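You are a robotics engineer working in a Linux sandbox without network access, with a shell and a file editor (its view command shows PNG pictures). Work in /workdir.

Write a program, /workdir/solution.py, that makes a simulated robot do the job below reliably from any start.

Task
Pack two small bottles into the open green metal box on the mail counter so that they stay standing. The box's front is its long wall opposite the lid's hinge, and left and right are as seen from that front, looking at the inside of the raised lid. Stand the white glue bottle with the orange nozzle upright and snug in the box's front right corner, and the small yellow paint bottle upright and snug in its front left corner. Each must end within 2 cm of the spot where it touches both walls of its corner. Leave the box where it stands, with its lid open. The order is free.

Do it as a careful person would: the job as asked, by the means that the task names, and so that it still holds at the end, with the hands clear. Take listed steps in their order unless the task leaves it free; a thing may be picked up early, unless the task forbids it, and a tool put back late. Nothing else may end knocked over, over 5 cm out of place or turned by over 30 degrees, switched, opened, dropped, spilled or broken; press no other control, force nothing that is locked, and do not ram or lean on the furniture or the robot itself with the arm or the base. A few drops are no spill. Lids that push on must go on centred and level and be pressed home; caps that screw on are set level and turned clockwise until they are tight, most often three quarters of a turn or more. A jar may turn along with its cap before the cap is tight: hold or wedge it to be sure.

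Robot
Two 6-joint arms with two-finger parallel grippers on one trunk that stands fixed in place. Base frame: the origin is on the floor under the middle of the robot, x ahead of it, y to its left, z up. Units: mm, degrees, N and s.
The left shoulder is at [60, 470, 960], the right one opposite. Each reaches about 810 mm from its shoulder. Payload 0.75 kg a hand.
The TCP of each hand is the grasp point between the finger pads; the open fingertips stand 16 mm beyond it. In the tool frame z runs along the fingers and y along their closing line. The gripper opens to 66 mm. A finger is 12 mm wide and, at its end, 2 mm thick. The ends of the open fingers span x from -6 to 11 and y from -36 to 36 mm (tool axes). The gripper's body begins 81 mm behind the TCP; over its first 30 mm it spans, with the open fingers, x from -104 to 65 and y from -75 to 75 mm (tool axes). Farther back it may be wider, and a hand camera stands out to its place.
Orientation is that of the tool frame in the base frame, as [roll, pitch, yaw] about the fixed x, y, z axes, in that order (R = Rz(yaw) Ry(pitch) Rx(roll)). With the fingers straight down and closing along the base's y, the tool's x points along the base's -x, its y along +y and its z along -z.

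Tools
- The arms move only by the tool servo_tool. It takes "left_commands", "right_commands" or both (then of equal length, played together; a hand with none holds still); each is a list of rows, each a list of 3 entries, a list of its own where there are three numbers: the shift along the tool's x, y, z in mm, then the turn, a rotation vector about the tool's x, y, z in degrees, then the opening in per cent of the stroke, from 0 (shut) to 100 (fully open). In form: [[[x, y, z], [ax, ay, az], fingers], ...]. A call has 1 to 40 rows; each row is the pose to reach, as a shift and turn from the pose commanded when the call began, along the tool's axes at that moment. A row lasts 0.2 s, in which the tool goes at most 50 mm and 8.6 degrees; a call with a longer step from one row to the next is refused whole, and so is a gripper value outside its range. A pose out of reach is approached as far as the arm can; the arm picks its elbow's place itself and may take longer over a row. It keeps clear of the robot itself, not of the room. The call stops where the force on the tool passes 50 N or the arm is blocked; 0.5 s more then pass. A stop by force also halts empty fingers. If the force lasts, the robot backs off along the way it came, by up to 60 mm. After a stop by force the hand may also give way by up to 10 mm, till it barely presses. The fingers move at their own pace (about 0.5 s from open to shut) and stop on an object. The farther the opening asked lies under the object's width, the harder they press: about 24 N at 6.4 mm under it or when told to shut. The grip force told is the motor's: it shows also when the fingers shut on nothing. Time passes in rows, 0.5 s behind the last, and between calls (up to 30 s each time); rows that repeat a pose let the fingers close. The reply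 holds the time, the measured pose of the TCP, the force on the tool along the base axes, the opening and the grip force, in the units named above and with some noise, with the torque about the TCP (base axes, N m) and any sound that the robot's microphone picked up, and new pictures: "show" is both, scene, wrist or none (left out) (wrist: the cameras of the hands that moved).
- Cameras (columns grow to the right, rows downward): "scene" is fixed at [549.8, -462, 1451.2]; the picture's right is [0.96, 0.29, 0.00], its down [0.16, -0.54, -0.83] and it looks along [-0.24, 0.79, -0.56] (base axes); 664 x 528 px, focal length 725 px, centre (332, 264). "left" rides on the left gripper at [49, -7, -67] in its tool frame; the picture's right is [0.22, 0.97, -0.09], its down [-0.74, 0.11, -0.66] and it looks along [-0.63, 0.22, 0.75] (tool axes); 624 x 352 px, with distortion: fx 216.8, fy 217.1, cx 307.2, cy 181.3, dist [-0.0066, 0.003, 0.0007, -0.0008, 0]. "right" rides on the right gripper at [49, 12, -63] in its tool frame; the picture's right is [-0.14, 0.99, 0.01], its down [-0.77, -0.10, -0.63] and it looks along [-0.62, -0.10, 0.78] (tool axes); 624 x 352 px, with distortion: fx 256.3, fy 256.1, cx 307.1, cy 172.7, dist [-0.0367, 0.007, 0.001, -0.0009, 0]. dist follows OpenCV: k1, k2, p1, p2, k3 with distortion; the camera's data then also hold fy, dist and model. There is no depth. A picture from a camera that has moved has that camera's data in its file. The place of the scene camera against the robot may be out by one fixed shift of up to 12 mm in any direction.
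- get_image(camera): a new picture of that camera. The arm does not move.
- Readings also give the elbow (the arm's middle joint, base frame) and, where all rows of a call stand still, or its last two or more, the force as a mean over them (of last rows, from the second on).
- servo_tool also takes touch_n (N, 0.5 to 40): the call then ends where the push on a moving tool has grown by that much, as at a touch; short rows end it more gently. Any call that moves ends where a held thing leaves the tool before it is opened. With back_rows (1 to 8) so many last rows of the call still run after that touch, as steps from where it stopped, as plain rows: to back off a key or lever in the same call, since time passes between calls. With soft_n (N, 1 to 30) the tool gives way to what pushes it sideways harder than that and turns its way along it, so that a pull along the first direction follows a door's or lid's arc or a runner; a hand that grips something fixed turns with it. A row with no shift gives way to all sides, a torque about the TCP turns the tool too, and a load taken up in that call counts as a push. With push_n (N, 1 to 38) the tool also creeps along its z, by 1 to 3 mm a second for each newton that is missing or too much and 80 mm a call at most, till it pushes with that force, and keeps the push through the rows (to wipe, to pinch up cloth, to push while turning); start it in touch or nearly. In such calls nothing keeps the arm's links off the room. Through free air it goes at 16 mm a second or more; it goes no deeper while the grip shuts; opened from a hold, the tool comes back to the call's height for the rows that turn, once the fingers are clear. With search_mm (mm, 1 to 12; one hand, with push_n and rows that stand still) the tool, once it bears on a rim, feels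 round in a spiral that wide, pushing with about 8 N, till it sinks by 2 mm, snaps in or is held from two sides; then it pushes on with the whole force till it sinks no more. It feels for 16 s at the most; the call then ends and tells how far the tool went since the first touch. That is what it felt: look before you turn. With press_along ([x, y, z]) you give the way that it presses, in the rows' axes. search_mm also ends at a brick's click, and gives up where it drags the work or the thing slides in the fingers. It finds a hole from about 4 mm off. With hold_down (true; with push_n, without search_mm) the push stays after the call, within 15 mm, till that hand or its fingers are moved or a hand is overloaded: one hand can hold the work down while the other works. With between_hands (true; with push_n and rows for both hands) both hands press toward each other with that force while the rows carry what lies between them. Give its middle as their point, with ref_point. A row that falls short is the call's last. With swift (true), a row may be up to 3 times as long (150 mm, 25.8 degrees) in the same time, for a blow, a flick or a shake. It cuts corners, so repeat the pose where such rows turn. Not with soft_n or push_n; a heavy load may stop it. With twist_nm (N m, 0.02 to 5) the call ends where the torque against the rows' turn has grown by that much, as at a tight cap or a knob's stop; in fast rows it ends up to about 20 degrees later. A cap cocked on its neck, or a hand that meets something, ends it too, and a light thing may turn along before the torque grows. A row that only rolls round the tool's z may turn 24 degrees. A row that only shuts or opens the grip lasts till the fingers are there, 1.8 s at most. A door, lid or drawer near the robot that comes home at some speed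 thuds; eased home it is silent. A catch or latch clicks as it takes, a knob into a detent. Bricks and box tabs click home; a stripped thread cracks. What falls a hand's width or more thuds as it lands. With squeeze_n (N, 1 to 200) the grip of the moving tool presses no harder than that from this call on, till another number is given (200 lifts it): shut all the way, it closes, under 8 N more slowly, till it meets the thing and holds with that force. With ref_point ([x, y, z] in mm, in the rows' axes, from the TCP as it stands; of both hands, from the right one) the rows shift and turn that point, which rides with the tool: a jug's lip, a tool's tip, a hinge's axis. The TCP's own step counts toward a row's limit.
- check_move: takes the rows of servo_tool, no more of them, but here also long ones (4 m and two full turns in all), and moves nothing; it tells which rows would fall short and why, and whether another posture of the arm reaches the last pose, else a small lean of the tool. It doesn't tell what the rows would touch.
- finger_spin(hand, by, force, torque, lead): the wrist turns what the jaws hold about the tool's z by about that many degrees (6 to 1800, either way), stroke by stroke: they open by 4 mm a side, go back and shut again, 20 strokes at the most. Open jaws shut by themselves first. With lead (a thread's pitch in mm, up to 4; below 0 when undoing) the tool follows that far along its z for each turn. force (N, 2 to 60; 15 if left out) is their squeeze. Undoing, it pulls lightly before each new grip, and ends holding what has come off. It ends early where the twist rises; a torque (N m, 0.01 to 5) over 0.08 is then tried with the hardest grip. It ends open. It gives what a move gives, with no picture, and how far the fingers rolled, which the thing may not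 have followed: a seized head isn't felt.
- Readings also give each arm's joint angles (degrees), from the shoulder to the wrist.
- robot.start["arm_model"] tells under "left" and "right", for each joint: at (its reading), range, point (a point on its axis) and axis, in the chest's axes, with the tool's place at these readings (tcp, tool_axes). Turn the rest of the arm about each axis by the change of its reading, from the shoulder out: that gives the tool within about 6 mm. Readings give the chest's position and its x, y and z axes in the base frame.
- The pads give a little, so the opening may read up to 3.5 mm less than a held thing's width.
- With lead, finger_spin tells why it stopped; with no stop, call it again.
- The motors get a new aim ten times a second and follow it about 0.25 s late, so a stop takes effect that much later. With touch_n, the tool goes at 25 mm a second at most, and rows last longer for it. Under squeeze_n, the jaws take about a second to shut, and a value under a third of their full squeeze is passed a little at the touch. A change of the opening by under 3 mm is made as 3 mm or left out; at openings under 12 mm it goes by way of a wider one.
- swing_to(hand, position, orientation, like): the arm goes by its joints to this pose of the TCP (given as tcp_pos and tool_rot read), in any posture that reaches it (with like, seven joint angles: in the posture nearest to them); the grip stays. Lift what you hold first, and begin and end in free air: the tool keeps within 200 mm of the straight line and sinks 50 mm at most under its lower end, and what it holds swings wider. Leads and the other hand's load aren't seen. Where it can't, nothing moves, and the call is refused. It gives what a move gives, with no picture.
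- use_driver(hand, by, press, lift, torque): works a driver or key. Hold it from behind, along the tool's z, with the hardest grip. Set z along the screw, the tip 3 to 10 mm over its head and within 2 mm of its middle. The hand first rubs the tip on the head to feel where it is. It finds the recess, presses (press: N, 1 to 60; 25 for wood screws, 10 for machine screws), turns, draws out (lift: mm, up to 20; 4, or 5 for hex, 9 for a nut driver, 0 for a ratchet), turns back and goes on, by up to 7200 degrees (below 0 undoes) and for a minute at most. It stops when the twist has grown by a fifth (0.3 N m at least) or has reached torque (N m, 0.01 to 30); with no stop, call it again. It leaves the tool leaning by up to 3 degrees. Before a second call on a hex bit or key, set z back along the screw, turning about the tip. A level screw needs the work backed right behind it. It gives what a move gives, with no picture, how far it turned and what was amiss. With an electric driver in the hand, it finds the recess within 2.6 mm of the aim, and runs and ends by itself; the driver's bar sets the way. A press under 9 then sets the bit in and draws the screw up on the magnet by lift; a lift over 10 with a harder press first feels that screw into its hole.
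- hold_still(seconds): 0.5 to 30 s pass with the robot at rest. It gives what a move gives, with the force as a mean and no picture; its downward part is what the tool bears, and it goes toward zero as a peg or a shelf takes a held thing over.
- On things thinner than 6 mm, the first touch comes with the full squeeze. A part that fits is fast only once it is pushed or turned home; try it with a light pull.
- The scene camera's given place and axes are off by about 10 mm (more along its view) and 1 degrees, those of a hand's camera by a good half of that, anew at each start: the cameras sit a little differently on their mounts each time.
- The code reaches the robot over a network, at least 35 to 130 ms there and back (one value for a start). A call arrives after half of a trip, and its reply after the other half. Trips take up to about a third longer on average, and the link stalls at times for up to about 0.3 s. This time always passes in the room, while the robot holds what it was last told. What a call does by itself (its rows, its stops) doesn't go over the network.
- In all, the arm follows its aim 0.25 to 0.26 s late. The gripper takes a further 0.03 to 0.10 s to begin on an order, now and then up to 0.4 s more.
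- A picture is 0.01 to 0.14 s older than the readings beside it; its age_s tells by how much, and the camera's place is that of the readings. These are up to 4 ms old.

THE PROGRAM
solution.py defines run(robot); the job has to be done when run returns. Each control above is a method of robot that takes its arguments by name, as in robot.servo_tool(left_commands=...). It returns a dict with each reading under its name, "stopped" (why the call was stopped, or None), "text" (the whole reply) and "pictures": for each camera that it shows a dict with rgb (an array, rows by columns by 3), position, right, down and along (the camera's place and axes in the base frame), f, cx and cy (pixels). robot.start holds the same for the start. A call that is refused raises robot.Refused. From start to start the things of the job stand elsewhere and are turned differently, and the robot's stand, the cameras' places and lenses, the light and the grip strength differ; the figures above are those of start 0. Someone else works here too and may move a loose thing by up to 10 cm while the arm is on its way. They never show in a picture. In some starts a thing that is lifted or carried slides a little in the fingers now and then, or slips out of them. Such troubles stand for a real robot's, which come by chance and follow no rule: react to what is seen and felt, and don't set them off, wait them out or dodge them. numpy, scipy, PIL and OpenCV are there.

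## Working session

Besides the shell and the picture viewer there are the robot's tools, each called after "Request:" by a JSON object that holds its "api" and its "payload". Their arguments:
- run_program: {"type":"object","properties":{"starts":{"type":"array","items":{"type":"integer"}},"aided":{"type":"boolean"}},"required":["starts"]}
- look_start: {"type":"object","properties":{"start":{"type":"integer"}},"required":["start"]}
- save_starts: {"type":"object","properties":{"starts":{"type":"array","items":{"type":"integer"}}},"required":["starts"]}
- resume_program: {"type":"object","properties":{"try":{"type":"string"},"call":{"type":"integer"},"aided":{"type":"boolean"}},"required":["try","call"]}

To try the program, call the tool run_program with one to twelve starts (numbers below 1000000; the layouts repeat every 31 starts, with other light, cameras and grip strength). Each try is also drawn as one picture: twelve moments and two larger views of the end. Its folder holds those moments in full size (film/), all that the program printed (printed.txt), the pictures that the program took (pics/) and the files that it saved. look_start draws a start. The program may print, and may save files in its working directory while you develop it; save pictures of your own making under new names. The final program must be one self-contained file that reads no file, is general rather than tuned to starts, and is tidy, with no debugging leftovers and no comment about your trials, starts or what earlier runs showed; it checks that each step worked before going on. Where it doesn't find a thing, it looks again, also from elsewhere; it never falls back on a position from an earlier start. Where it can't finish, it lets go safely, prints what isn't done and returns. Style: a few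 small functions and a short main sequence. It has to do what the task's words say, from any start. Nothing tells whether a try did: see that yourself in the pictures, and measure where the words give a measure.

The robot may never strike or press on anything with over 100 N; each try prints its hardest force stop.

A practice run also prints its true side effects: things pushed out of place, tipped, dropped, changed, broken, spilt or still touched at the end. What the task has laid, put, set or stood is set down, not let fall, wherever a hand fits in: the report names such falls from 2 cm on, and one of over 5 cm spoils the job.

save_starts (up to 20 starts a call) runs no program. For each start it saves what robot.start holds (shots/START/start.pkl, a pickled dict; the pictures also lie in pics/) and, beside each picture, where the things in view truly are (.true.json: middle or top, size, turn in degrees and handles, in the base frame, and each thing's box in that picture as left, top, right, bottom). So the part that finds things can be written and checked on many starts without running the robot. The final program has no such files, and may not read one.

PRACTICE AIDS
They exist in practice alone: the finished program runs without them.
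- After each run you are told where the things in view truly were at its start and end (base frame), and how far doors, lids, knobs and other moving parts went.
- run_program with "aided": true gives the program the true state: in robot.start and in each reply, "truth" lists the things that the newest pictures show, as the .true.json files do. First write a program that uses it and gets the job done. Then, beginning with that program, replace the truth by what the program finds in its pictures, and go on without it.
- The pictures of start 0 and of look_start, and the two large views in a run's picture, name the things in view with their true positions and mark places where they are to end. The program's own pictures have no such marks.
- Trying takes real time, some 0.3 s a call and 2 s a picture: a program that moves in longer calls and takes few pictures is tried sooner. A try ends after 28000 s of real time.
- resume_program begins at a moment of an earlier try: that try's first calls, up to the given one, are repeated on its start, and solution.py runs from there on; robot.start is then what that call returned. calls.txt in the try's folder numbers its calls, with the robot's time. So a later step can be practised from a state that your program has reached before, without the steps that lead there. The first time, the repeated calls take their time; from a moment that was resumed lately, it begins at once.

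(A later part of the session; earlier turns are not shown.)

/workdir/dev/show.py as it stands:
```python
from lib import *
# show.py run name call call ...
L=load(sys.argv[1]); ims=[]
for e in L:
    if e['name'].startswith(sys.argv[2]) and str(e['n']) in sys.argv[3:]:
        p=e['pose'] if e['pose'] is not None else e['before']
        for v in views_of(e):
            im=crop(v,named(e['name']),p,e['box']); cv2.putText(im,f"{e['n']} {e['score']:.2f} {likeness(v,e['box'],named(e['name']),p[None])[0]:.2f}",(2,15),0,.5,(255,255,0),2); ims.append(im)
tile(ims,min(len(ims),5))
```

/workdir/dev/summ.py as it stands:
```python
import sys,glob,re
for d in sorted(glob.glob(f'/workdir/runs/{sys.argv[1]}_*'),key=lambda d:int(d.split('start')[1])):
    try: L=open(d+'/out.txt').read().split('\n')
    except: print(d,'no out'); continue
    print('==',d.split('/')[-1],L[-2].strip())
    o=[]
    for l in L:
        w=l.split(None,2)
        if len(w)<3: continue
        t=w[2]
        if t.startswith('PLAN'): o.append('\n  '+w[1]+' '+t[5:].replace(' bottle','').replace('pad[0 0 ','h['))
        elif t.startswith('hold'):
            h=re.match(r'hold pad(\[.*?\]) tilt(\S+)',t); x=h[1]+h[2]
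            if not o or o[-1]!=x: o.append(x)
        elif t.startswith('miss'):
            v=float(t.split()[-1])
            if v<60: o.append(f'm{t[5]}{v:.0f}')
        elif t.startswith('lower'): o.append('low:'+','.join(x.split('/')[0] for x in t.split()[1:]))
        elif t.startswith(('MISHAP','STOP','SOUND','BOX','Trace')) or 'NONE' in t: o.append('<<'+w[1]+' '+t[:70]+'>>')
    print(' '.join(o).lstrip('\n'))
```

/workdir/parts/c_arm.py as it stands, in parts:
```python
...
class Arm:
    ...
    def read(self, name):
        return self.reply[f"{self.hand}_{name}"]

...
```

Request:
{"api": "run_program", "payload": {"starts": [119,120,121,122,123,124,125,126,127,128], "aided": false}}

```text
start 119: the program ran to its end; ended at 196 s after 146 calls; force stops 0; side effects: none; picture: runs/011_start119/film.png
truly, at the start (base frame, mm): 
truly, at the end (base frame, mm): glue bottle middle [525.0, 94.0, 924.0], turned -62.0 degrees; cash box inside top [579.0, 176.0, 854.0], turned -91.0 degrees; acrylic paint bottle middle [529.0, 274.0, 903.0], turned 115.0 degrees; outgoing parcel middle [596.0, 625.0, 896.0], turned -87.0 degrees; label maker switch middle [570.0, -383.0, 883.0], slid to 0.0 (shut 0.0, open 16.0)
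truly, parts that move: label maker Z key slides from 0 (shut) to 3 (open) mm: -0 at the start, -0 to -0 on the way, -0 at the end; label maker A key slides from 0 (shut) to 3 (open) mm: -0 at the start, -0 to -0 on the way, -0 at the end; label maker S key slides from 0 (shut) to 3 (open) mm: -0 at the start, -0 to -0 on the way, -0 at the end; label maker Q key slides from 0 (shut) to 3 (open) mm: -0 at the start, -0 to -0 on the way, -0 at the end; label maker W key slides from 0 (shut) to 3 (open) mm: -0 at the start, -0 to -0 on the way, -0 at the end; label maker print key slides from 0 (shut) to 3 (open) mm: -0 at the start, -0 to -0 on the way, -0 at the end; label maker clear key slides from 0 (shut) to 3 (open) mm: -0 at the start, -0 to -0 on the way, -0 at the end; cash box lid turns from 0 (shut) to 105 (open) degrees: 105 at the start, 105 to 105 on the way, 105 at the end

start 120: the program ran to its end; ended at 122 s after 87 calls; force stops 0; side effects: none; picture: runs/011_start120/film.png
truly, at the start (base frame, mm): glue bottle middle [584.0, 14.0, 926.0], turned 99.0 degrees; cash box inside top [596.0, 214.0, 859.0], turned -93.0 degrees; acrylic paint bottle middle [570.0, -77.0, 905.0], turned -13.0 degrees; cash box middle [596.0, 214.0, 891.0], turned -93.0 degrees; cash box lid middle [709.0, 208.0, 1010.0], turned to 105.0 degrees (shut 0.0, open 105.0); label maker A key middle [566.0, -337.0, 884.0], slid to -0.0 (shut 0.0, open 3.0); label maker Q key middle [586.0, -331.0, 884.0], slid to -0.0 (shut 0.0, open 3.0); tape roll middle [604.0, 427.0, 868.0], turned -103.0 degrees; label maker W key middle [586.0, -348.0, 884.0], slid to -0.0 (shut 0.0, open 3.0)
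truly, at the end (base frame, mm): glue bottle middle [547.0, 125.0, 929.0], turned 104.0 degrees; cash box inside top [596.0, 214.0, 859.0], turned -93.0 degrees; acrylic paint bottle middle [540.0, 313.0, 908.0], turned 105.0 degrees; label maker print key middle [544.0, -489.0, 884.0], slid to -0.0 (shut 0.0, open 3.0); label maker clear key middle [544.0, -470.0, 884.0], slid to -0.0 (shut 0.0, open 3.0); label maker M key middle [547.0, -448.0, 884.0], slid to -0.0 (shut 0.0, open 3.0); label maker N key middle [547.0, -431.0, 884.0], slid to -0.0 (shut 0.0, open 3.0); label maker L key middle [567.0, -477.0, 884.0], slid to -0.0 (shut 0.0, open 3.0); label maker B key middle [546.0, -413.0, 884.0], slid to -0.0 (shut 0.0, open 3.0); label maker K key middle [567.0, -460.0, 884.0], slid to -0.0 (shut 0.0, open 3.0); label maker V key middle [546.0, -396.0, 884.0], slid to -0.0 (shut 0.0, open 3.0); label maker J key middle [567.0, -442.0, 884.0], slid to -0.0 (shut 0.0, open 3.0); label maker H key middle [567.0, -425.0, 884.0], slid to -0.0 (shut 0.0, open 3.0); label maker switch middle [528.0, -347.0, 889.0], slid to 0.0 (shut 0.0, open 16.0); label maker C key middle [546.0, -378.0, 884.0], slid to -0.0 (shut 0.0, open 3.0); label maker P key middle [587.0, -488.0, 884.0], slid to -0.0 (shut 0.0, open 3.0)
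truly, parts that move: cash box lid turns from 0 (shut) to 105 (open) degrees: 105 at the start, 105 to 105 on the way, 105 at the end; label maker A key slides from 0 (shut) to 3 (open) mm: -0 at the start, -0 to -0 on the way, -0 at the end; label maker Q key slides from 0 (shut) to 3 (open) mm: -0 at the start, -0 to -0 on the way, -0 at the end; label maker W key slides from 0 (shut) to 3 (open) mm: -0 at the start, -0 to -0 on the way, -0 at the end; label maker K key slides from 0 (shut) to 3 (open) mm: -0 at the start, -0 to -0 on the way, -0 at the end; label maker P key slides from 0 (shut) to 3 (open) mm: -0 at the start, -0 to -0 on the way, -0 at the end; sealer arm turns from 0 (shut) to 16 (open) degrees: -0 at the start, -0 to -0 on the way, -0 at the end; label maker Z key slides from 0 (shut) to 3 (open) mm: -0 at the start, -0 to -0 on the way, -0 at the end

start 121: the program ran to its end; ended at 290 s after 222 calls; force stops 0; side effects: none; picture: runs/011_start121/film.png
truly, at the start (base frame, mm): glue bottle middle [632.0, -118.0, 924.0], turned 174.0 degrees; cash box inside top [622.0, 93.0, 857.0], turned -96.0 degrees; acrylic paint bottle middle [605.0, -212.0, 903.0], turned 159.0 degrees; cash box middle [622.0, 93.0, 889.0], turned -96.0 degrees; label maker switch middle [577.0, -438.0, 886.0], slid to 0.0 (shut 0.0, open 16.0)
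truly, at the end (base frame, mm): glue bottle middle [562.0, 13.0, 927.0], turned -170.0 degrees; cash box inside top [622.0, 93.0, 857.0], turned -96.0 degrees; acrylic paint bottle middle [577.0, 195.0, 906.0], turned -156.0 degrees; label maker print key middle [533.0, -574.0, 881.0], slid to -0.0 (shut 0.0, open 3.0); label maker clear key middle [541.0, -557.0, 881.0], slid to -0.0 (shut 0.0, open 3.0); label maker M key middle [553.0, -538.0, 881.0], slid to -0.0 (shut 0.0, open 3.0); label maker N key middle [560.0, -522.0, 881.0], slid to -0.0 (shut 0.0, open 3.0); label maker L key middle [559.0, -573.0, 881.0], slid to -0.0 (shut 0.0, open 3.0); label maker K key middle [566.0, -556.0, 881.0], slid to -0.0 (shut 0.0, open 3.0); label maker B key middle [567.0, -506.0, 881.0], slid to -0.0 (shut 0.0, open 3.0); label maker J key middle [573.0, -540.0, 881.0], slid to -0.0 (shut 0.0, open 3.0); label maker V key middle [574.0, -490.0, 881.0], slid to -0.0 (shut 0.0, open 3.0); label maker P key middle [573.0, -591.0, 881.0], slid to -0.0 (shut 0.0, open 3.0); label maker H key middle [580.0, -524.0, 881.0], slid to -0.0 (shut 0.0, open 3.0); label maker O key middle [580.0, -575.0, 881.0], slid to -0.0 (shut 0.0, open 3.0); label maker C key middle [581.0, -474.0, 881.0], slid to -0.0 (shut 0.0, open 3.0)
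truly, parts that move: label maker switch slides from 0 (shut) to 16 (open) mm: 0 at the start, 0 to 0 on the way, 0 at the end; label maker print key slides from 0 (shut) to 3 (open) mm: -0 at the start, -0 to -0 on the way, -0 at the end; label maker clear key slides from 0 (shut) to 3 (open) mm: -0 at the start, -0 to -0 on the way, -0 at the end; label maker M key slides from 0 (shut) to 3 (open) mm: -0 at the start, -0 to -0 on the way, -0 at the end; label maker N key slides from 0 (shut) to 3 (open) mm: -0 at the start, -0 to -0 on the way, -0 at the end; label maker L key slides from 0 (shut) to 3 (open) mm: -0 at the start, -0 to -0 on the way, -0 at the end; label maker K key slides from 0 (shut) to 3 (open) mm: -0 at the start, -0 to -0 on the way, -0 at the end; label maker B key slides from 0 (shut) to 3 (open) mm: -0 at the start, -0 to -0 on the way, -0 at the end

start 122: the program ran to its end; ended at 273 s after 203 calls; force stops 0; side effects: none; picture: runs/011_start122/film.png
truly, at the start (base frame, mm): glue bottle middle [595.0, -41.0, 927.0], turned 74.0 degrees; cash box inside top [594.0, 189.0, 860.0], turned -93.0 degrees; acrylic paint bottle middle [569.0, -130.0, 906.0], turned -63.0 degrees; cash box middle [594.0, 189.0, 892.0], turned -93.0 degrees; cash box lid middle [707.0, 182.0, 1011.0], turned to 105.0 degrees (shut 0.0, open 105.0); tape roll middle [650.0, 447.0, 869.0], turned -135.0 degrees
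truly, at the end (base frame, mm): glue bottle middle [542.0, 100.0, 930.0], turned 90.0 degrees; cash box inside top [594.0, 189.0, 860.0], turned -93.0 degrees; acrylic paint bottle middle [542.0, 289.0, 909.0], turned -40.0 degrees; label maker print key middle [543.0, -491.0, 884.0], slid to -0.0 (shut 0.0, open 3.0); label maker clear key middle [546.0, -472.0, 884.0], slid to -0.0 (shut 0.0, open 3.0); label maker M key middle [552.0, -451.0, 884.0], slid to -0.0 (shut 0.0, open 3.0); label maker L key middle [568.0, -482.0, 884.0], slid to -0.0 (shut 0.0, open 3.0); label maker N key middle [554.0, -433.0, 884.0], slid to -0.0 (shut 0.0, open 3.0); label maker K key middle [570.0, -465.0, 884.0], slid to -0.0 (shut 0.0, open 3.0); label maker B key middle [557.0, -416.0, 884.0], slid to -0.0 (shut 0.0, open 3.0); label maker J key middle [573.0, -448.0, 884.0], slid to -0.0 (shut 0.0, open 3.0); label maker P key middle [586.0, -496.0, 884.0], slid to -0.0 (shut 0.0, open 3.0); label maker V key middle [559.0, -399.0, 884.0], slid to -0.0 (shut 0.0, open 3.0); label maker O key middle [588.0, -479.0, 884.0], slid to -0.0 (shut 0.0, open 3.0); label maker H key middle [575.0, -430.0, 884.0], slid to -0.0 (shut 0.0, open 3.0); label maker I key middle [591.0, -462.0, 884.0], slid to -0.0 (shut 0.0, open 3.0)
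truly, parts that move: cash box lid turns from 0 (shut) to 105 (open) degrees: 105 at the start, 105 to 105 on the way, 105 at the end; label maker B key slides from 0 (shut) to 3 (open) mm: -0 at the start, -0 to -0 on the way, -0 at the end; label maker J key slides from 0 (shut) to 3 (open) mm: -0 at the start, -0 to -0 on the way, -0 at the end; label maker H key slides from 0 (shut) to 3 (open) mm: -0 at the start, -0 to -0 on the way, -0 at the end; label maker I key slides from 0 (shut) to 3 (open) mm: -0 at the start, -0 to -0 on the way, -0 at the end; label maker U key slides from 0 (shut) to 3 (open) mm: -0 at the start, -0 to -0 on the way, -0 at the end; label maker clear key slides from 0 (shut) to 3 (open) mm: -0 at the start, -0 to -0 on the way, -0 at the end; label maker M key slides from 0 (shut) to 3 (open) mm: -0 at the start, -0 to -0 on the way, -0 at the end
Setback with the paint bottle: the paint bottle has left the fingers

start 123: the program ran to its end; ended at 232 s after 166 calls; force stops 0; side effects: none; picture: runs/011_start123/film.png
truly, at the start (base frame, mm): glue bottle middle [573.0, -89.0, 927.0], turned 132.0 degrees; cash box inside top [581.0, 137.0, 860.0], turned -96.0 degrees; acrylic paint bottle middle [537.0, -154.0, 906.0], turned -51.0 degrees; cash box middle [581.0, 137.0, 892.0], turned -96.0 degrees; label maker switch middle [524.0, -393.0, 889.0], slid to 0.0 (shut 0.0, open 16.0); cash box lid middle [694.0, 125.0, 1010.0], turned to 105.0 degrees (shut 0.0, open 105.0); label maker Z key middle [543.0, -396.0, 884.0], slid to -0.0 (shut 0.0, open 3.0); label maker X key middle [536.0, -412.0, 884.0], slid to -0.0 (shut 0.0, open 3.0); label maker C key middle [530.0, -428.0, 884.0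], slid to -0.0 (shut 0.0, open 3.0); label maker A key middle [563.0, -398.0, 884.0], slid to -0.0 (shut 0.0, open 3.0); label maker S key middle [557.0, -414.0, 884.0], slid to -0.0 (shut 0.0, open 3.0); sticker pack middle [648.0, -220.0, 858.0], turned -115.0 degrees; label maker V key middle [523.0, -444.0, 884.0], slid to -0.0 (shut 0.0, open 3.0); label maker D key middle [550.0, -430.0, 884.0], slid to -0.0 (shut 0.0, open 3.0); label maker Q key middle [584.0, -399.0, 884.0], slid to -0.0 (shut 0.0, open 3.0); label maker B key middle [517.0, -461.0, 884.0], slid to -0.0 (shut 0.0, open 3.0)
truly, at the end (base frame, mm): glue bottle middle [523.0, 59.0, 930.0], turned 142.0 degrees; cash box inside top [581.0, 137.0, 860.0], turned -96.0 degrees; acrylic paint bottle middle [533.0, 237.0, 909.0], turned -11.0 degrees; label maker print key middle [485.0, -530.0, 884.0], slid to -0.0 (shut 0.0, open 3.0); label maker clear key middle [493.0, -512.0, 884.0], slid to -0.0 (shut 0.0, open 3.0); label maker M key middle [504.0, -493.0, 884.0], slid to -0.0 (shut 0.0, open 3.0); label maker L key middle [511.0, -528.0, 884.0], slid to -0.0 (shut 0.0, open 3.0); label maker N key middle [510.0, -477.0, 884.0], slid to -0.0 (shut 0.0, open 3.0); label maker K key middle [518.0, -511.0, 884.0], slid to -0.0 (shut 0.0, open 3.0); label maker P key middle [526.0, -546.0, 884.0], slid to -0.0 (shut 0.0, open 3.0); label maker J key middle [524.0, -495.0, 884.0], slid to -0.0 (shut 0.0, open 3.0); label maker B key middle [517.0, -461.0, 884.0], slid to -0.0 (shut 0.0, open 3.0); label maker O key middle [532.0, -529.0, 884.0], slid to -0.0 (shut 0.0, open 3.0); label maker H key middle [531.0, -479.0, 884.0], slid to -0.0 (shut 0.0, open 3.0); label maker V key middle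 [523.0, -444.0, 884.0], slid to -0.0 (shut 0.0, open 3.0); label maker I key middle [539.0, -513.0, 884.0], slid to -0.0 (shut 0.0, open 3.0)
truly, parts that move: label maker switch slides from 0 (shut) to 16 (open) mm: 0 at the start, 0 to 0 on the way, 0 at the end; cash box lid turns from 0 (shut) to 105 (open) degrees: 105 at the start, 105 to 105 on the way, 105 at the end; label maker Z key slides from 0 (shut) to 3 (open) mm: -0 at the start, -0 to -0 on the way, -0 at the end; label maker X key slides from 0 (shut) to 3 (open) mm: -0 at the start, -0 to -0 on the way, -0 at the end; label maker C key slides from 0 (shut) to 3 (open) mm: -0 at the start, -0 to -0 on the way, -0 at the end; label maker A key slides from 0 (shut) to 3 (open) mm: -0 at the start, -0 to -0 on the way, -0 at the end; label maker S key slides from 0 (shut) to 3 (open) mm: -0 at the start, -0 to -0 on the way, -0 at the end; label maker V key slides from 0 (shut) to 3 (open) mm: -0 at the start, -0 to -0 on the way, -0 at the end
Setback with the paint bottle: the paint bottle has left the fingers

start 124: the program ran to its end; ended at 125 s after 88 calls; force stops 0; side effects: none; picture: runs/011_start124/film.png
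truly, at the start (base frame, mm): glue bottle middle [570.0, 73.0, 926.0], turned 0.0 degrees; cash box inside top [515.0, 300.0, 859.0], turned -83.0 degrees; acrylic paint bottle middle [503.0, -16.0, 905.0], turned -46.0 degrees; cash box middle [515.0, 300.0, 891.0], turned -83.0 degrees; cash box lid middle [628.0, 314.0, 1009.0], turned to 105.0 degrees (shut 0.0, open 105.0); label maker switch middle [548.0, -258.0, 888.0], slid to 0.0 (shut 0.0, open 16.0); label maker Z key middle [565.0, -252.0, 883.0], slid to -0.0 (shut 0.0, open 3.0); label maker A key middle [584.0, -243.0, 883.0], slid to -0.0 (shut 0.0, open 3.0); label maker X key middle [567.0, -269.0, 883.0], slid to -0.0 (shut 0.0, open 3.0); label maker Q key middle [604.0, -235.0, 883.0], slid to -0.0 (shut 0.0, open 3.0); label maker S key middle [587.0, -261.0, 883.0], slid to -0.0 (shut 0.0, open 3.0); label maker C key middle [570.0, -286.0, 883.0], slid to -0.0 (shut 0.0, open 3.0); sticker pack middle [656.0, -16.0, 857.0], turned -63.0 degrees; label maker W key middle [606.0, -252.0, 883.0], slid to -0.0 (shut 0.0, open 3.0); label maker D key middle [589.0, -278.0, 883.0], slid to -0.0 (shut 0.0, open 3.0); label maker V key middle [572.0, -304.0, 883.0], slid to -0.0 (shut 0.0, open 3.0)
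truly, at the end (base frame, mm): glue bottle middle [479.0, 205.0, 929.0], turned 9.0 degrees; cash box inside top [515.0, 300.0, 859.0], turned -83.0 degrees; acrylic paint bottle middle [444.0, 385.0, 908.0], turned -13.0 degrees; tape roll middle [534.0, 548.0, 868.0], turned -39.0 degrees; cash box middle [515.0, 300.0, 891.0], turned -83.0 degrees; label maker print key middle [580.0, -397.0, 883.0], slid to -0.0 (shut 0.0, open 3.0); label maker clear key middle [578.0, -378.0, 883.0], slid to -0.0 (shut 0.0, open 3.0); cash box lid middle [628.0, 314.0, 1009.0], turned to 105.0 degrees (shut 0.0, open 105.0); label maker M key middle [578.0, -356.0, 883.0], slid to -0.0 (shut 0.0, open 3.0)
truly, parts that move: cash box lid turns from 0 (shut) to 105 (open) degrees: 105 at the start, 105 to 105 on the way, 105 at the end; label maker switch slides from 0 (shut) to 16 (open) mm: 0 at the start, 0 to 0 on the way, 0 at the end; label maker Z key slides from 0 (shut) to 3 (open) mm: -0 at the start, -0 to -0 on the way, -0 at the end; label maker A key slides from 0 (shut) to 3 (open) mm: -0 at the start, -0 to -0 on the way, -0 at the end; label maker X key slides from 0 (shut) to 3 (open) mm: -0 at the start, -0 to -0 on the way, -0 at the end; label maker Q key slides from 0 (shut) to 3 (open) mm: -0 at the start, -0 to -0 on the way, -0 at the end; label maker S key slides from 0 (shut) to 3 (open) mm: -0 at the start, -0 to -0 on the way, -0 at the end; label maker C key slides from 0 (shut) to 3 (open) mm: -0 at the start, -0 to -0 on the way, -0 at the end

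start 125: the program ran to its end; ended at 176 s after 129 calls; force stops 0; side effects: none; picture: runs/011_start125/film.png
truly, at the start (base frame, mm): glue bottle middle [573.0, 30.0, 935.0], turned 18.0 degrees; cash box inside top [547.0, 221.0, 867.0], turned -91.0 degrees; acrylic paint bottle middle [528.0, -107.0, 914.0], turned 20.0 degrees; cash box middle [547.0, 221.0, 900.0], turned -91.0 degrees; cash box lid middle [661.0, 219.0, 1018.0], turned to 105.0 degrees (shut 0.0, open 105.0); tape roll middle [553.0, 432.0, 877.0], turned -108.0 degrees; label maker switch middle [524.0, -346.0, 897.0], slid to 0.0 (shut 0.0, open 16.0); label maker Z key middle [542.0, -342.0, 892.0], slid to -0.0 (shut 0.0, open 3.0); label maker A key middle [563.0, -337.0, 892.0], slid to -0.0 (shut 0.0, open 3.0); sticker pack middle [646.0, -115.0, 866.0], turned -97.0 degrees; label maker X key middle [542.0, -360.0, 892.0], slid to -0.0 (shut 0.0, open 3.0); label maker Q key middle [583.0, -331.0, 892.0], slid to -0.0 (shut 0.0, open 3.0); label maker S key middle [562.0, -354.0, 892.0], slid to -0.0 (shut 0.0, open 3.0)
truly, at the end (base frame, mm): glue bottle middle [497.0, 130.0, 938.0], turned 12.0 degrees; cash box inside top [547.0, 221.0, 867.0], turned -91.0 degrees; acrylic paint bottle middle [490.0, 317.0, 917.0], turned 54.0 degrees; label maker print key middle [537.0, -488.0, 892.0], slid to -0.0 (shut 0.0, open 3.0); label maker clear key middle [537.0, -469.0, 892.0], slid to -0.0 (shut 0.0, open 3.0); label maker M key middle [541.0, -447.0, 892.0], slid to -0.0 (shut 0.0, open 3.0); label maker N key middle [541.0, -430.0, 892.0], slid to -0.0 (shut 0.0, open 3.0); label maker L key middle [560.0, -477.0, 892.0], slid to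 -0.0 (shut 0.0, open 3.0); label maker K key middle [560.0, -459.0, 892.0], slid to -0.0 (shut 0.0, open 3.0); label maker B key middle [541.0, -412.0, 892.0], slid to -0.0 (shut 0.0, open 3.0); label maker J key middle [561.0, -442.0, 892.0], slid to -0.0 (shut 0.0, open 3.0); label maker V key middle [542.0, -395.0, 892.0], slid to -0.0 (shut 0.0, open 3.0); label maker P key middle [580.0, -489.0, 892.0], slid to -0.0 (shut 0.0, open 3.0); label maker H key middle [561.0, -424.0, 892.0], slid to -0.0 (shut 0.0, open 3.0); tape roll middle [553.0, 432.0, 877.0], turned -108.0 degrees; label maker O key middle [580.0, -471.0, 892.0], slid to -0.0 (shut 0.0, open 3.0)
truly, parts that move: cash box lid turns from 0 (shut) to 105 (open) degrees: 105 at the start, 105 to 105 on the way, 105 at the end; label maker switch slides from 0 (shut) to 16 (open) mm: 0 at the start, 0 to 0 on the way, 0 at the end; label maker Z key slides from 0 (shut) to 3 (open) mm: -0 at the start, -0 to -0 on the way, -0 at the end; label maker A key slides from 0 (shut) to 3 (open) mm: -0 at the start, -0 to -0 on the way, -0 at the end; label maker X key slides from 0 (shut) to 3 (open) mm: -0 at the start, -0 to -0 on the way, -0 at the end; label maker Q key slides from 0 (shut) to 3 (open) mm: -0 at the start, -0 to -0 on the way, -0 at the end; label maker S key slides from 0 (shut) to 3 (open) mm: -0 at the start, -0 to -0 on the way, -0 at the end; label maker print key slides from 0 (shut) to 3 (open) mm: -0 at the start, -0 to -0 on the way, -0 at the end

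start 126: the program ran to its end; ended at 184 s after 140 calls; force stops 0; side effects: none; picture: runs/011_start126/film.png
truly, at the start (base frame, mm): glue bottle middle [575.0, -7.0, 920.0], turned -14.0 degrees; cash box inside top [540.0, 233.0, 853.0], turned -90.0 degrees; acrylic paint bottle middle [541.0, -87.0, 899.0], turned -126.0 degrees; cash box middle [540.0, 233.0, 885.0], turned -90.0 degrees; label maker switch middle [513.0, -333.0, 882.0], slid to 0.0 (shut 0.0, open 16.0); label maker Z key middle [531.0, -327.0, 878.0], slid to -0.0 (shut 0.0, open 3.0); label maker A key middle [550.0, -319.0, 878.0], slid to -0.0 (shut 0.0, open 3.0); cash box lid middle [654.0, 234.0, 1004.0], turned to 105.0 degrees (shut 0.0, open 105.0); label maker X key middle [533.0, -344.0, 878.0], slid to -0.0 (shut 0.0, open 3.0); label maker Q key middle [569.0, -310.0, 878.0], slid to -0.0 (shut 0.0, open 3.0); label maker S key middle [552.0, -336.0, 878.0], slid to -0.0 (shut 0.0, open 3.0); label maker W key middle [571.0, -328.0, 878.0], slid to -0.0 (shut 0.0, open 3.0); label maker C key middle [535.0, -362.0, 878.0], slid to -0.0 (shut 0.0, open 3.0); label maker D key middle [554.0, -353.0, 878.0], slid to -0.0 (shut 0.0, open 3.0); sticker pack middle [653.0, -117.0, 852.0], turned -90.0 degrees; label maker E key middle [573.0, -345.0, 878.0], slid to -0.0 (shut 0.0, open 3.0)
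truly, at the end (base frame, mm): glue bottle middle [490.0, 144.0, 923.0], turned -7.0 degrees; cash box inside top [540.0, 233.0, 853.0], turned -90.0 degrees; acrylic paint bottle middle [485.0, 327.0, 902.0], turned -89.0 degrees; label maker print key middle [545.0, -472.0, 878.0], slid to -0.0 (shut 0.0, open 3.0); label maker clear key middle [543.0, -453.0, 878.0], slid to -0.0 (shut 0.0, open 3.0); label maker M key middle [543.0, -431.0, 878.0], slid to -0.0 (shut 0.0, open 3.0); label maker N key middle [541.0, -414.0, 878.0], slid to -0.0 (shut 0.0, open 3.0); label maker B key middle [539.0, -396.0, 878.0], slid to -0.0 (shut 0.0, open 3.0); label maker L key middle [567.0, -457.0, 878.0], slid to -0.0 (shut 0.0, open 3.0); label maker K key middle [565.0, -440.0, 878.0], slid to -0.0 (shut 0.0, open 3.0); tape roll middle [560.0, 468.0, 862.0], turned -127.0 degrees; label maker V key middle [537.0, -379.0, 878.0], slid to -0.0 (shut 0.0, open 3.0); label maker J key middle [562.0, -423.0, 878.0], slid to -0.0 (shut 0.0, open 3.0); label maker switch middle [513.0, -333.0, 882.0], slid to 0.0 (shut 0.0, open 16.0); label maker C key middle [535.0, -362.0, 878.0], slid to -0.0 (shut 0.0, open 3.0); label maker H key middle [560.0, -405.0, 878.0], slid to -0.0 (shut 0.0, open 3.0)
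truly, parts that move: label maker switch slides from 0 (shut) to 16 (open) mm: 0 at the start, 0 to 0 on the way, 0 at the end; label maker Z key slides from 0 (shut) to 3 (open) mm: -0 at the start, -0 to -0 on the way, -0 at the end; label maker A key slides from 0 (shut) to 3 (open) mm: -0 at the start, -0 to -0 on the way, -0 at the end; cash box lid turns from 0 (shut) to 105 (open) degrees: 105 at the start, 105 to 105 on the way, 105 at the end; label maker X key slides from 0 (shut) to 3 (open) mm: -0 at the start, -0 to -0 on the way, -0 at the end; label maker Q key slides from 0 (shut) to 3 (open) mm: -0 at the start, -0 to -0 on the way, -0 at the end; label maker S key slides from 0 (shut) to 3 (open) mm: -0 at the start, -0 to -0 on the way, -0 at the end; label maker W key slides from 0 (shut) to 3 (open) mm: -0 at the start, -0 to -0 on the way, -0 at the end

start 127: the program ran to its end; ended at 222 s after 159 calls; force stops 0; side effects: none; picture: runs/011_start127/film.png
truly, at the start (base frame, mm): glue bottle middle [579.0, -96.0, 931.0], turned -90.0 degrees; cash box inside top [602.0, 134.0, 864.0], turned -97.0 degrees; acrylic paint bottle middle [533.0, -177.0, 910.0], turned 171.0 degrees; invoice middle [557.0, -737.0, 861.0], its own corners [[434.0, -862.0, 862.0], [648.0, -888.0, 861.0], [681.0, -611.0, 861.0], [466.0, -585.0, 861.0]], 100% lying open; label maker P key middle [543.0, -555.0, 888.0], slid to -0.0 (shut 0.0, open 3.0); cash box middle [602.0, 134.0, 896.0], turned -97.0 degrees; label maker middle [571.0, -481.0, 883.0], turned -108.0 degrees; label maker D key middle [561.0, -438.0, 888.0], slid to -0.0 (shut 0.0, open 3.0); label maker S key middle [566.0, -421.0, 888.0], slid to -0.0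 (shut 0.0, open 3.0); label maker Q key middle [592.0, -405.0, 888.0], slid to -0.0 (shut 0.0, open 3.0); cash box lid middle [715.0, 121.0, 1015.0], turned to 105.0 degrees (shut 0.0, open 105.0)
truly, at the end (base frame, mm): glue bottle middle [537.0, 53.0, 934.0], turned -82.0 degrees; cash box inside top [602.0, 134.0, 864.0], turned -97.0 degrees; acrylic paint bottle middle [557.0, 237.0, 913.0], turned -164.0 degrees; label maker print key middle [502.0, -542.0, 888.0], slid to -0.0 (shut 0.0, open 3.0); label maker clear key middle [508.0, -524.0, 888.0], slid to -0.0 (shut 0.0, open 3.0); label maker L key middle [528.0, -537.0, 888.0], slid to -0.0 (shut 0.0, open 3.0); label maker K key middle [533.0, -521.0, 888.0], slid to -0.0 (shut 0.0, open 3.0); label maker P key middle [543.0, -555.0, 888.0], slid to -0.0 (shut 0.0, open 3.0); label maker O key middle [549.0, -538.0, 888.0], slid to -0.0 (shut 0.0, open 3.0); label maker I key middle [554.0, -521.0, 888.0], slid to -0.0 (shut 0.0, open 3.0); label maker middle [571.0, -481.0, 883.0], turned -108.0 degrees
truly, parts that move: label maker P key slides from 0 (shut) to 3 (open) mm: -0 at the start, -0 to -0 on the way, -0 at the end; label maker D key slides from 0 (shut) to 3 (open) mm: -0 at the start, -0 to -0 on the way, -0 at the end; label maker S key slides from 0 (shut) to 3 (open) mm: -0 at the start, -0 to -0 on the way, -0 at the end; label maker Q key slides from 0 (shut) to 3 (open) mm: -0 at the start, -0 to -0 on the way, -0 at the end; cash box lid turns from 0 (shut) to 105 (open) degrees: 105 at the start, 105 to 105 on the way, 105 at the end; laminator switch slides from 0 (shut) to 16 (open) mm: 0 at the start, 0 to 0 on the way, 0 at the end; sealer arm turns from 0 (shut)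 to 16 (open) degrees: -0 at the start, -0 to -0 on the way, -0 at the end; label maker switch slides from 0 (shut) to 16 (open) mm: 0 at the start, 0 to 0 on the way, 0 at the end
Setback with the paint bottle: the paint bottle has left the fingers

start 128: the program ran to its end; ended at 187 s after 136 calls; force stops 0; side effects: none; picture: runs/011_start128/film.png
truly, at the start (base frame, mm): glue bottle middle [611.0, -147.0, 937.0], turned -46.0 degrees; cash box inside top [586.0, 86.0, 869.0], turned -90.0 degrees; acrylic paint bottle middle [586.0, -249.0, 916.0], turned -164.0 degrees; cash box middle [586.0, 86.0, 902.0], turned -90.0 degrees; sticker pack middle [693.0, -254.0, 868.0], turned -87.0 degrees; note card pack middle [679.0, -375.0, 868.0], turned -86.0 degrees; label maker V key middle [605.0, -527.0, 894.0], slid to -0.0 (shut 0.0, open 3.0); cash box lid middle [699.0, 86.0, 1020.0], turned to 105.0 degrees (shut 0.0, open 105.0); label maker B key middle [609.0, -544.0, 894.0], slid to -0.0 (shut 0.0, open 3.0)
truly, at the end (base frame, mm): 
truly, parts that move: label maker V key slides from 0 (shut) to 3 (open) mm: -0 at the start, -0 to -0 on the way, -0 at the end; cash box lid turns from 0 (shut) to 105 (open) degrees: 105 at the start, 105 to 105 on the way, 105 at the end; label maker B key slides from 0 (shut) to 3 (open) mm: -0 at the start, -0 to -0 on the way, -0 at the end; laminator switch slides from 0 (shut) to 16 (open) mm: 0 at the start, 0 to 0 on the way, 0 at the end; label maker switch slides from 0 (shut) to 16 (open) mm: 0 at the start, 0 to 0 on the way, 0 at the end; label maker Z key slides from 0 (shut) to 3 (open) mm: -0 at the start, -0 to -0 on the way, -0 at the end; label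 maker A key slides from 0 (shut) to 3 (open) mm: -0 at the start, -0 to -0 on the way, -0 at the end; label maker Q key slides from 0 (shut) to 3 (open) mm: -0 at the start, -0 to -0 on the way, -0 at the end
```

```bash
cd /workdir && ls runs/011_start128 && cat > dev/miss.py <<'E'
import sys,numpy as np
# lines: start gx gy  bx by yaw  px py
for l in sys.stdin:
    w=l.split()
    if not w: continue
    gx,gy,bx,by,yaw,px,py=map(float,w[1:]); a=np.radians(yaw+90); R=np.array([[np.cos(a),np.sin(a)],[-np.sin(a),np.cos(a)]])
    g=R@[gx-bx,gy-by]; p=R@[px-bx,py-by]
    print(w[0],'glue',g.round(),'miss %.0f'%np.linalg.norm(g-[-57.5,-92.5]),'| paint',p.round(),'miss %.0f'%np.linalg.norm(p-[-65,100]))
E
python3 dev/miss.py <<'E'
119 525 94 579 176 -91 529 274
120 547 125 596 214 -93 540 313
121 562 13 622 93 -96 577 195
122 542 100 594 189 -93 542 289
123 523 59 581 137 -96 533 237
124 479 205 515 300 -83 444 385
125 497 130 547 221 -91 490 317
126 490 144 540 233 -90 485 327
127 537 53 602 134 -97 557 237
E
python3 dev/summ.py 011
```

```text
calls.txt
film
film.png
log.pkl
out.txt
pics
printed.txt
solution.py
119 glue [-53. -83.] miss 11 | paint [-52.  97.] miss 14
120 glue [-44. -91.] miss 13 | paint [-61.  96.] miss 6
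121 glue [-51. -86.] miss 9 | paint [-55.  97.] miss 10
122 glue [-47. -92.] miss 10 | paint [-57.  97.] miss 8
123 glue [-50. -84.] miss 12 | paint [-58.  94.] miss 9
124 glue [-47. -90.] miss 11 | paint [-60.  93.] miss 9
125 glue [-48. -92.] miss 9 | paint [-59.  95.] miss 8
126 glue [-50. -89.] miss 8 | paint [-55.  94.] miss 12
127 glue [-55. -88.] miss 5 | paint [-57.  97.] miss 8
== 011_start119 196.2 c146 end cpu 34
  c10 paint right h[90] tilt40 to [-51 -175 0] [-1 -1 87]39 [-1 -1 89]39 low:,0.0,0.0,0.0 
  c53 paint left h[90] tilt40 to [-61 96 2] [0 0 89]39 [0 -0 89]39 low:,5.1,-0.0 mp12 
  c94 glue right h[108] tilt55 to [-52 -88 2] [-0 0 107]56 [0 0 107]56 [0 0 107]57 low:,-0.3,0.1,0.2 <<c134 see glue  NONE 0.43 2>> mg12 mp12 mg11
== 011_start120 122.1 c87 end cpu 23
  c10 paint left h[90] tilt55 to [-61 96 2] [1 -1 96]56 [2 -1 95]55 [1 -1 96]55 [2 -1 95]56 low:,4.1,0.2 mp5 
  c48 glue left h[108] tilt45 to [-52 -88 2] [0 0 107]47 low:,2.4,0.0 mg10 mp4 mg11
== 011_start121 289.5 c222 end cpu 46
  c10 paint right h[90] tilt50 to [-51 -86 2] [1 0 90]50 [1 0 90]51 [1 0 90]50 low:,3.9,0.8 
  c53 paint left h[90] tilt45 to [-61 96 2] [1 -1 92]44 [1 -1 92]45 low:,1.4,4.2,1.7 mp11 
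  c95 glue right h[108] tilt55 to [-52 -88 2] [1 1 107]55 low:,0.7,-0.0,0.0 mg6 mp15 
  c140 paint left h[90] tilt35 to [-61 96 2] [-1 0 88]35 low:,0.5,3.1,0.2 mp16 
  c184 paint left h[90] tilt35 to [-61 96 2] [-1 0 94]34 [-0 0 94]35 [-1 0 94]35 low:,2.3,0.4 mp13 mg9
== 011_start122 272.5 c203 end cpu 45
  c10 paint right h[90] tilt45 to [-51 -175 0] [1 0 90]45 <<c33 STOP stopped in row 5 (right hand): the held thing left the tool; the >> <<c33 MISHAP in carry stopped in row 5 (right hand): the held thing left the>> <<c33 MISHAP in check_hold the paint bottle has left the fingers>> 
  c42 paint right h[90] tilt45 to [-51 -175 0] [0 0 89]44 [1 0 89]45 [0 0 89]44 [1 0 89]44 low:,2.2,-0.0 
  c76 paint left h[90] tilt40 to [-61 96 2] [1 -1 89]40 [1 -1 91]40 low:,4.5,-0.2 mp8 
  c117 glue right h[108] tilt50 to [-42 -175 0] [1 3 126]51 [2 2 126]50 [3 2 126]50 low:,3.2,-0.3 
  c160 glue left h[108] tilt45 to [-52 -88 2] [-0 0 108]44 low:,4.6,0.2 mg8 mp8 mg8
== 011_start123 232.2 c166 end cpu 38
  c10 paint right h[90] tilt35 to [-51 -175 0] [-0 -0 91]33 <<c35 STOP stopped in row 6 (right hand): the held thing left the tool; the >> <<c35 MISHAP in carry stopped in row 6 (right hand): the held thing left the>> <<c35 MISHAP in check_hold the paint bottle has left the fingers>> 
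  c44 paint right h[90] tilt35 to [-51 -175 0] [1 0 88]35 low:,3.4,0.1 
  c76 paint left h[90] tilt40 to [-61 96 2] [1 -1 89]38 [0 -0 89]39 low:,4.5,0.7 mp8 
  c118 glue right h[108] tilt50 to [-52 -88 2] [-0 0 107]51 [0 0 107]51 [-0 0 107]51 low:,1.9,0.3,0.4 mg7 mp8 mg7
== 011_start124 125.1 c88 end cpu 24
  c10 paint left h[90] tilt40 to [-61 96 2] [-1 0 91]40 [0 -0 90]39 low:,4.8,0.3 mp9 
  c48 glue left h[108] tilt40 to [-52 -88 2] [1 -1 107]40 low:,2.0,0.3 mg10 mp9 mg10
== 011_start125 176.3 c129 end cpu 34
  c10 paint right h[90] tilt40 to [-51 -205 0] [-0 -1 88]39 [0 -1 88]39 low:,2.5,-0.1 
  c51 paint left h[90] tilt35 to [-61 96 2] [1 -1 90]36 low:,3.5,0.3 mp8 
  c91 glue left h[108] tilt45 to [-52 -88 2] [0 -0 108]46 [1 -0 108]46 low:,2.4,0.1 mg9 mp8 mg9
== 011_start126 183.5 c140 end cpu 32
  c10 paint right h[90] tilt40 to [-51 -205 0] [0 0 89]39 [0 0 90]40 [0 0 89]39 low:,5.9,-0.0 
  c53 paint left h[90] tilt35 to [-61 96 2] [1 -1 89]34 low:,3.5,0.6 mp10 
  c97 glue left h[108] tilt45 to [-52 -88 2] [-0 0 108]45 low:,5.2,0.1 mg6 mp10 mg6
== 011_start127 221.6 c159 end cpu 42
  c10 paint right h[90] tilt40 to [-51 -175 0] [0 0 90]41 <<c31 STOP stopped in row 5 (right hand): the held thing left the tool; the >> <<c31 MISHAP in carry stopped in row 5 (right hand): the held thing left the>> <<c31 MISHAP in check_hold the paint bottle has left the fingers>> 
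  c40 paint right h[90] tilt40 to [-51 -175 0] [-0 0 88]40 [0 0 92]40 low:,3.7,4.6,0.3 
  c74 paint left h[90] tilt45 to [-61 96 2] [1 -1 89]44 [1 -1 92]45 [1 -1 95]45 low:,4.8,0.4 mp8 
  c115 glue right h[108] tilt55 to [-52 -88 2] [0 0 108]54 low:,1.3,-0.0,-0.3 mg3 mp9 mg2
== 011_start128 187.1 c136 end cpu 32
  c10 paint right h[90] tilt45 to [-51 -86 2] [-0 0 91]44 [1 0 91]44 low:,4.0,0.5 
  c49 paint left h[90] tilt45 to [-61 96 2] [0 -0 90]41 [0 0 90]43 [-0 0 90]44 [0 0 90]42 low:,5.1,0.3 mp1 
  c90 glue right h[108] tilt45 to [-52 -88 2] [1 1 111]45 [1 1 111]46 [1 1 111]45 low:,0.4,-0.0,0.1 mg4 mp4 mg3
```

View /workdir/runs/011_start128/film.png

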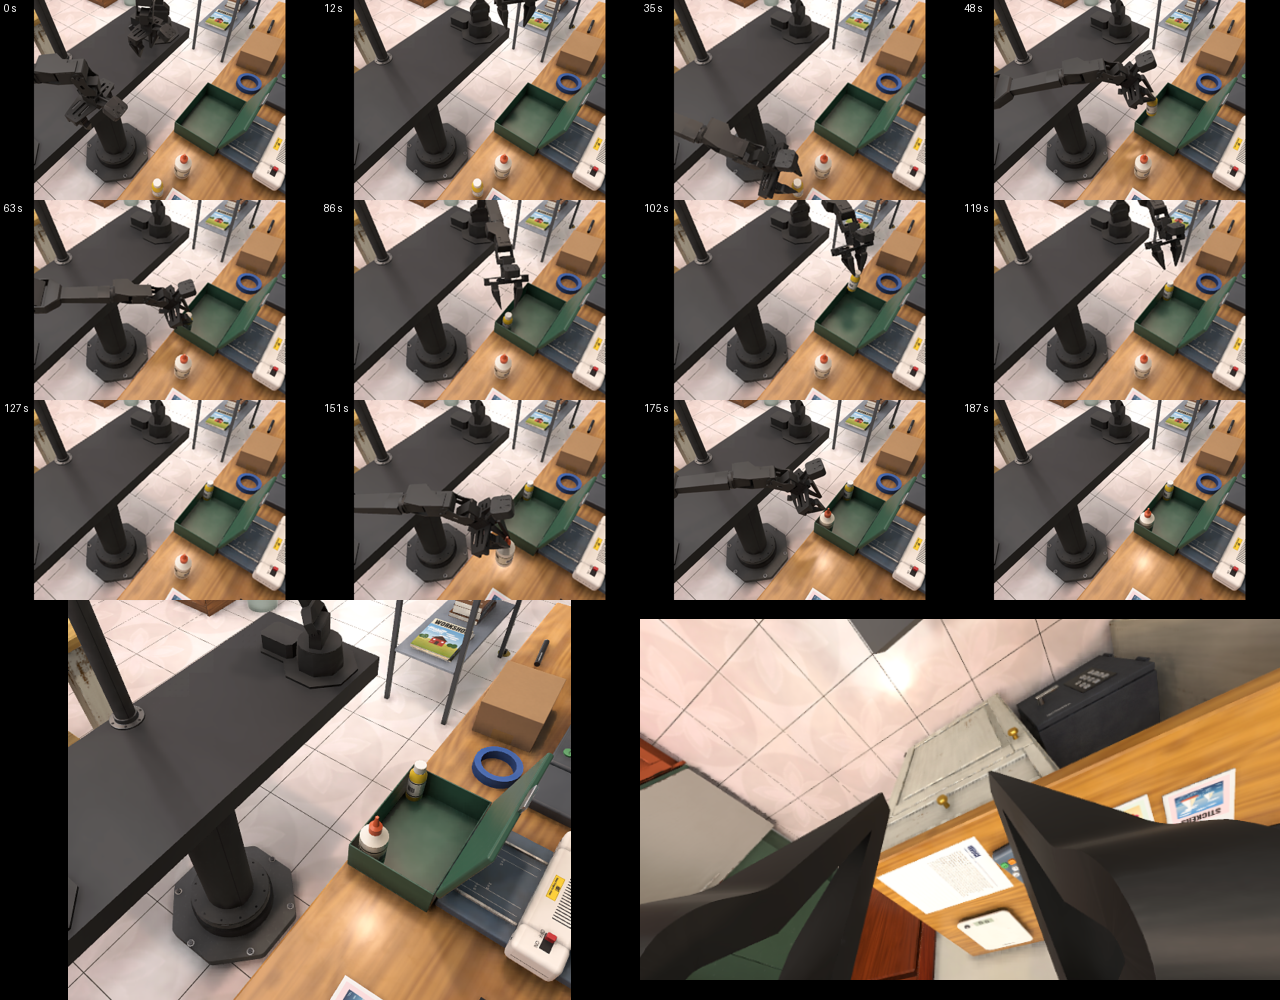

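```bash
cd /workdir && cat > dev/jumps.py <<'E'
import glob,re,sys,numpy as np
for d in sorted(glob.glob('/workdir/runs/0*_start*')):
    if int(d.split('/')[-1][:3])<int(sys.argv[1]): continue
    try: L=open(d+'/out.txt').read().split('\n')
    except: continue
    last={}; held=None; cur=None
    for l in L:
        m=re.search(r'PLAN (\w+)',l)
        if m: cur=m[1]
        if 'fingers 0' in l: held=cur; last.pop(cur,None)
        elif 'fingers' in l and 'gap' in l: last.pop(held,None); held=None
        m=re.search(r'(c\d+) +see (\w+) +\[(.*?)\]',l)
        if m and m[2]!=held:
            p=np.array(m[3].split(),float)
            if m[2] in last and np.linalg.norm((p-last[m[2]][1])[:2])>15: print(d.split('/')[-1],m[2],last[m[2]],m[1],p)
            last[m[2]]=(m[1],p)
        if 'BOX MOVED' in l: print(d.split('/')[-1],l)
E
python3 dev/jumps.py 7; grep -h "lower" runs/011_*/out.txt | cut -c1-150 | head -40
```

```text
007_start101 paint ('c60', array([ -19., -298.,    4.])) c73 [ -49. -322.   14.]
007_start101 paint ('c73', array([ -49., -322.,   14.])) c77 [ -20. -296.    1.]
010_start114 glue ('c259', array([-30., -64.,   1.])) c267 [-51. -86.   4.]
010_start117 glue ('c83', array([-130., -207.,   27.])) c87 [   1. -207.   21.]
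  57.9 c48   lower /[-50,-173,7] 0.0/10N[-48,-172,7] 0.0/13N[-46,-170,7] 0.0/16N[-44,-168,7]
 113.8 c87   lower /[-59,97,10] 5.1/7N[-59,99,5] -0.0/12N[-55,97,5]
 171.8 c129   lower /[-51,-88,8] -0.3/7N[-49,-87,9] 0.1/10N[-48,-86,9] 0.2/12N[-47,-84,8]
  59.7 c41   lower /[-61,96,8] 4.1/3N[-61,96,4] 0.2/10N[-61,96,4]
 106.2 c76   lower /[-51,-89,9] 2.4/8N[-50,-89,7] 0.0/10N[-49,-90,7]
  65.1 c48   lower /[-51,-87,7] 3.9/5N[-51,-87,3] 0.8/10N[-49,-84,3]
 119.9 c88   lower /[-59,97,12] 1.4/3N[-59,96,10] 4.2/6N[-58,96,6] 1.7/9N[-56,95,5]
 178.9 c133   lower /[-54,-88,5] 0.7/7N[-52,-87,4] -0.0/8N[-51,-86,4] 0.0/11N[-50,-84,4]
 236.5 c179   lower /[-60,98,8] 0.5/6N[-59,97,8] 3.1/9N[-58,97,5] 0.2/13N[-55,96,5]
 275.6 c213   lower /[-62,99,7] 2.3/7N[-62,98,5] 0.4/12N[-59,97,5]
  94.6 c71   lower /[-50,-175,5] 2.2/9N[-48,-175,3] -0.0/12N[-46,-173,3]
 150.0 c110   lower /[-60,97,9] 4.5/7N[-61,98,5] -0.2/11N[-58,97,5]
 205.1 c155   lower /[-43,-174,7] 3.2/7N[-42,-175,3] -0.3/13N[-38,-172,4]
 256.2 c192   lower /[-51,-89,9] 4.6/5N[-51,-89,5] 0.2/9N[-49,-91,5]
  94.4 c71   lower /[-50,-175,7] 3.4/7N[-49,-174,4] 0.1/12N[-47,-172,3]
 153.4 c111   lower /[-61,96,9] 4.5/6N[-60,97,5] 0.7/9N[-58,94,4]
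 215.6 c155   lower /[-53,-89,8] 1.9/3N[-53,-88,6] 0.3/7N[-52,-86,5] 0.4/10N[-51,-84,5]
  60.0 c41   lower /[-62,95,9] 4.8/12N[-63,95,4] 0.3/17N[-60,94,4]
 110.0 c77   lower /[-52,-87,8] 2.0/8N[-50,-89,6] 0.3/12N[-48,-90,5]
  57.3 c46   lower /[-51,-203,8] 2.5/6N[-50,-201,6] -0.1/15N[-47,-198,6]
 114.4 c84   lower /[-62,96,8] 3.5/11N[-62,96,5] 0.3/15N[-58,95,4]
 160.2 c118   lower /[-53,-87,8] 2.4/7N[-50,-90,6] 0.1/10N[-48,-91,6]
  57.8 c48   lower /[-50,-203,7] 5.9/2N[-51,-203,2] -0.0/10N[-50,-202,2]
 117.0 c90   lower /[-61,96,9] 3.5/11N[-60,96,5] 0.6/15N[-56,94,5]
 168.4 c129   lower /[-53,-88,9] 5.2/8N[-53,-87,4] 0.1/11N[-49,-89,4]
  93.7 c69   lower /[-51,-175,8] 3.7/6N[-50,-175,4] 4.6/7N[-49,-174,-0] 0.3/13N[-47,-172,-1]
 149.6 c108   lower /[-61,97,9] 4.8/4N[-60,98,4] 0.4/8N[-58,97,4]
 204.6 c148   lower /[-54,-89,5] 1.3/10N[-54,-87,4] -0.0/13N[-54,-86,4] -0.3/14N[-53,-84,4]
  60.7 c44   lower /[-52,-86,10] 4.0/3N[-52,-85,6] 0.5/8N[-50,-83,5]
 113.9 c83   lower /[-62,97,9] 5.1/9N[-64,99,4] 0.3/12N[-62,97,3]
 170.2 c125   lower /[-54,-90,5] 0.4/13N[-51,-87,5] -0.0/14N[-51,-87,5] 0.1/16N[-50,-86,5]
```

```bash
cd /workdir && grep -h "c8 .*see\|c10 .*see\|align left" runs/011_start12[0-8]/out.txt | cut -c1-110 | head -48; cd dev; python3 show.py 010_start114 glue 259 267; cp v.png v1.png;  python3 show.py 011_start119 glue 134; python3 - <<'E'
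import cv2,numpy as np
a=cv2.imread('/workdir/dev/v1.png'); b=cv2.imread('/workdir/dev/v.png'); cv2.imwrite('/workdir/dev/v.png',np.hstack([a,b]))
E
```

```text
  10.7 c8 align left [-2.0 0.4 -0.5 4.2 0.7 -1.4] box [595 215 853] [-2.1] n274 fingers81
  10.7 c8    see paint [-14 -294 1] L0 0.91 1 
  10.7 c8    see glue  [-3 -201 1] L0 1.56 1 
  10.7 c10    see paint [-14 -294 1] L0 0.91 2 
  10.7 c10    see glue  [-3 -201 1] L0 1.55 2 
  10.6 c8 align left [0.7 -2.0 3.3 -1.7 -3.7 0.0] box [627 98 848] [-5.9] n243 fingers77
  10.6 c8    see paint [17 -318 1] L1 1.02 1 
  10.6 c8    see glue  [32 -220 1] L1 1.32 1 
  10.6 c10    see paint [17 -318 1] L1 0.98 2 
  10.6 c10    see glue  [33 -218 1] L1 1.35 2 
  10.9 c8 align left [0.6 0.9 -1.3 -1.2 1.5 -2.9] box [596 190 855] [-2.1] n256 fingers69
  10.9 c8    see paint [-9 -323 1] L1 1.04 1 
  10.9 c8    see glue  [13 -230 1] L0 1.82 1 
  10.9 c10    see paint [-8 -323 1] L1 1.95 2 
  10.9 c10    see glue  [13 -230 1] L0 2.12 2 
  11.4 c8 align left [-0.9 0.7 -1.0 2.0 1.1 -0.1] box [579 136 854] [-6.2] n266 fingers48
  11.4 c8    see paint [-10 -296 1] L0 0.69 1 
  11.4 c8    see glue  [18 -229 1] L0 1.41 1 
  11.4 c10    see paint [-10 -296 1] L0 0.86 2 
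  11.4 c10    see glue  [18 -229 1] L0 1.42 2 
  10.6 c8 align left [-1.3 1.0 -1.2 2.3 1.7 1.9] box [514 296 852] [6.6] n251 fingers78
  10.6 c8    see paint [-50 -316 1] L1 1.38 1 
  10.6 c8    see glue  [28 -236 1] L1 1.79 1 
  10.6 c10    see paint [-50 -316 1] L1 1.39 2 
  10.6 c10    see glue  [28 -237 1] L1 1.79 2 
  10.4 c8 align left [-0.9 0.4 -0.5 1.7 0.6 3.5] box [541 216 860] [-2.0] n226 fingers78
  10.4 c8    see paint [-11 -329 1] L0 1.27 1 
  10.4 c8    see glue  [31 -191 1] L0 1.40 1 
  10.4 c10    see paint [-11 -329 1] L0 1.26 2 
  10.4 c10    see glue  [30 -192 1] L0 2.73 2 
  10.2 c8 align left [1.2 0.4 -0.6 -2.3 0.7 0.3] box [541 230 848] [-0.7] n292 fingers81
  10.2 c8    see paint [3 -321 1] L0 0.94 1 
  10.2 c8    see glue  [36 -243 1] L1 1.45 1 
  10.2 c10    see paint [3 -321 1] L0 1.01 2 
  10.2 c10    see glue  [36 -243 1] L1 1.45 2 
  10.5 c8 align left [1.3 -1.1 1.8 -2.7 -2.1 0.4] box [607 140 857] [-6.1] n270 fingers84
  10.5 c8    see paint [-36 -321 1] L0 1.34 1 
  10.5 c8    see glue  [3 -231 1] L0 1.92 1 
  10.5 c10    see paint [-36 -321 1] L0 1.32 2 
  10.5 c10    see glue  [3 -231 1] L0 1.92 2 
  10.7 c8 align left [0.9 -0.3 0.5 -1.9 -0.6 -0.5] box [590 87 864] [0.5] n225 fingers80
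  10.7 c8    see paint [-2 -338 1] L0 0.91 1 
  10.7 c8    see glue  [23 -234 1] L1 0.78 1 
  10.7 c10    see paint [-2 -338 1] L0 0.87 2 
  10.7 c10    see glue  [28 -237 1] L0 1.25 2 
```

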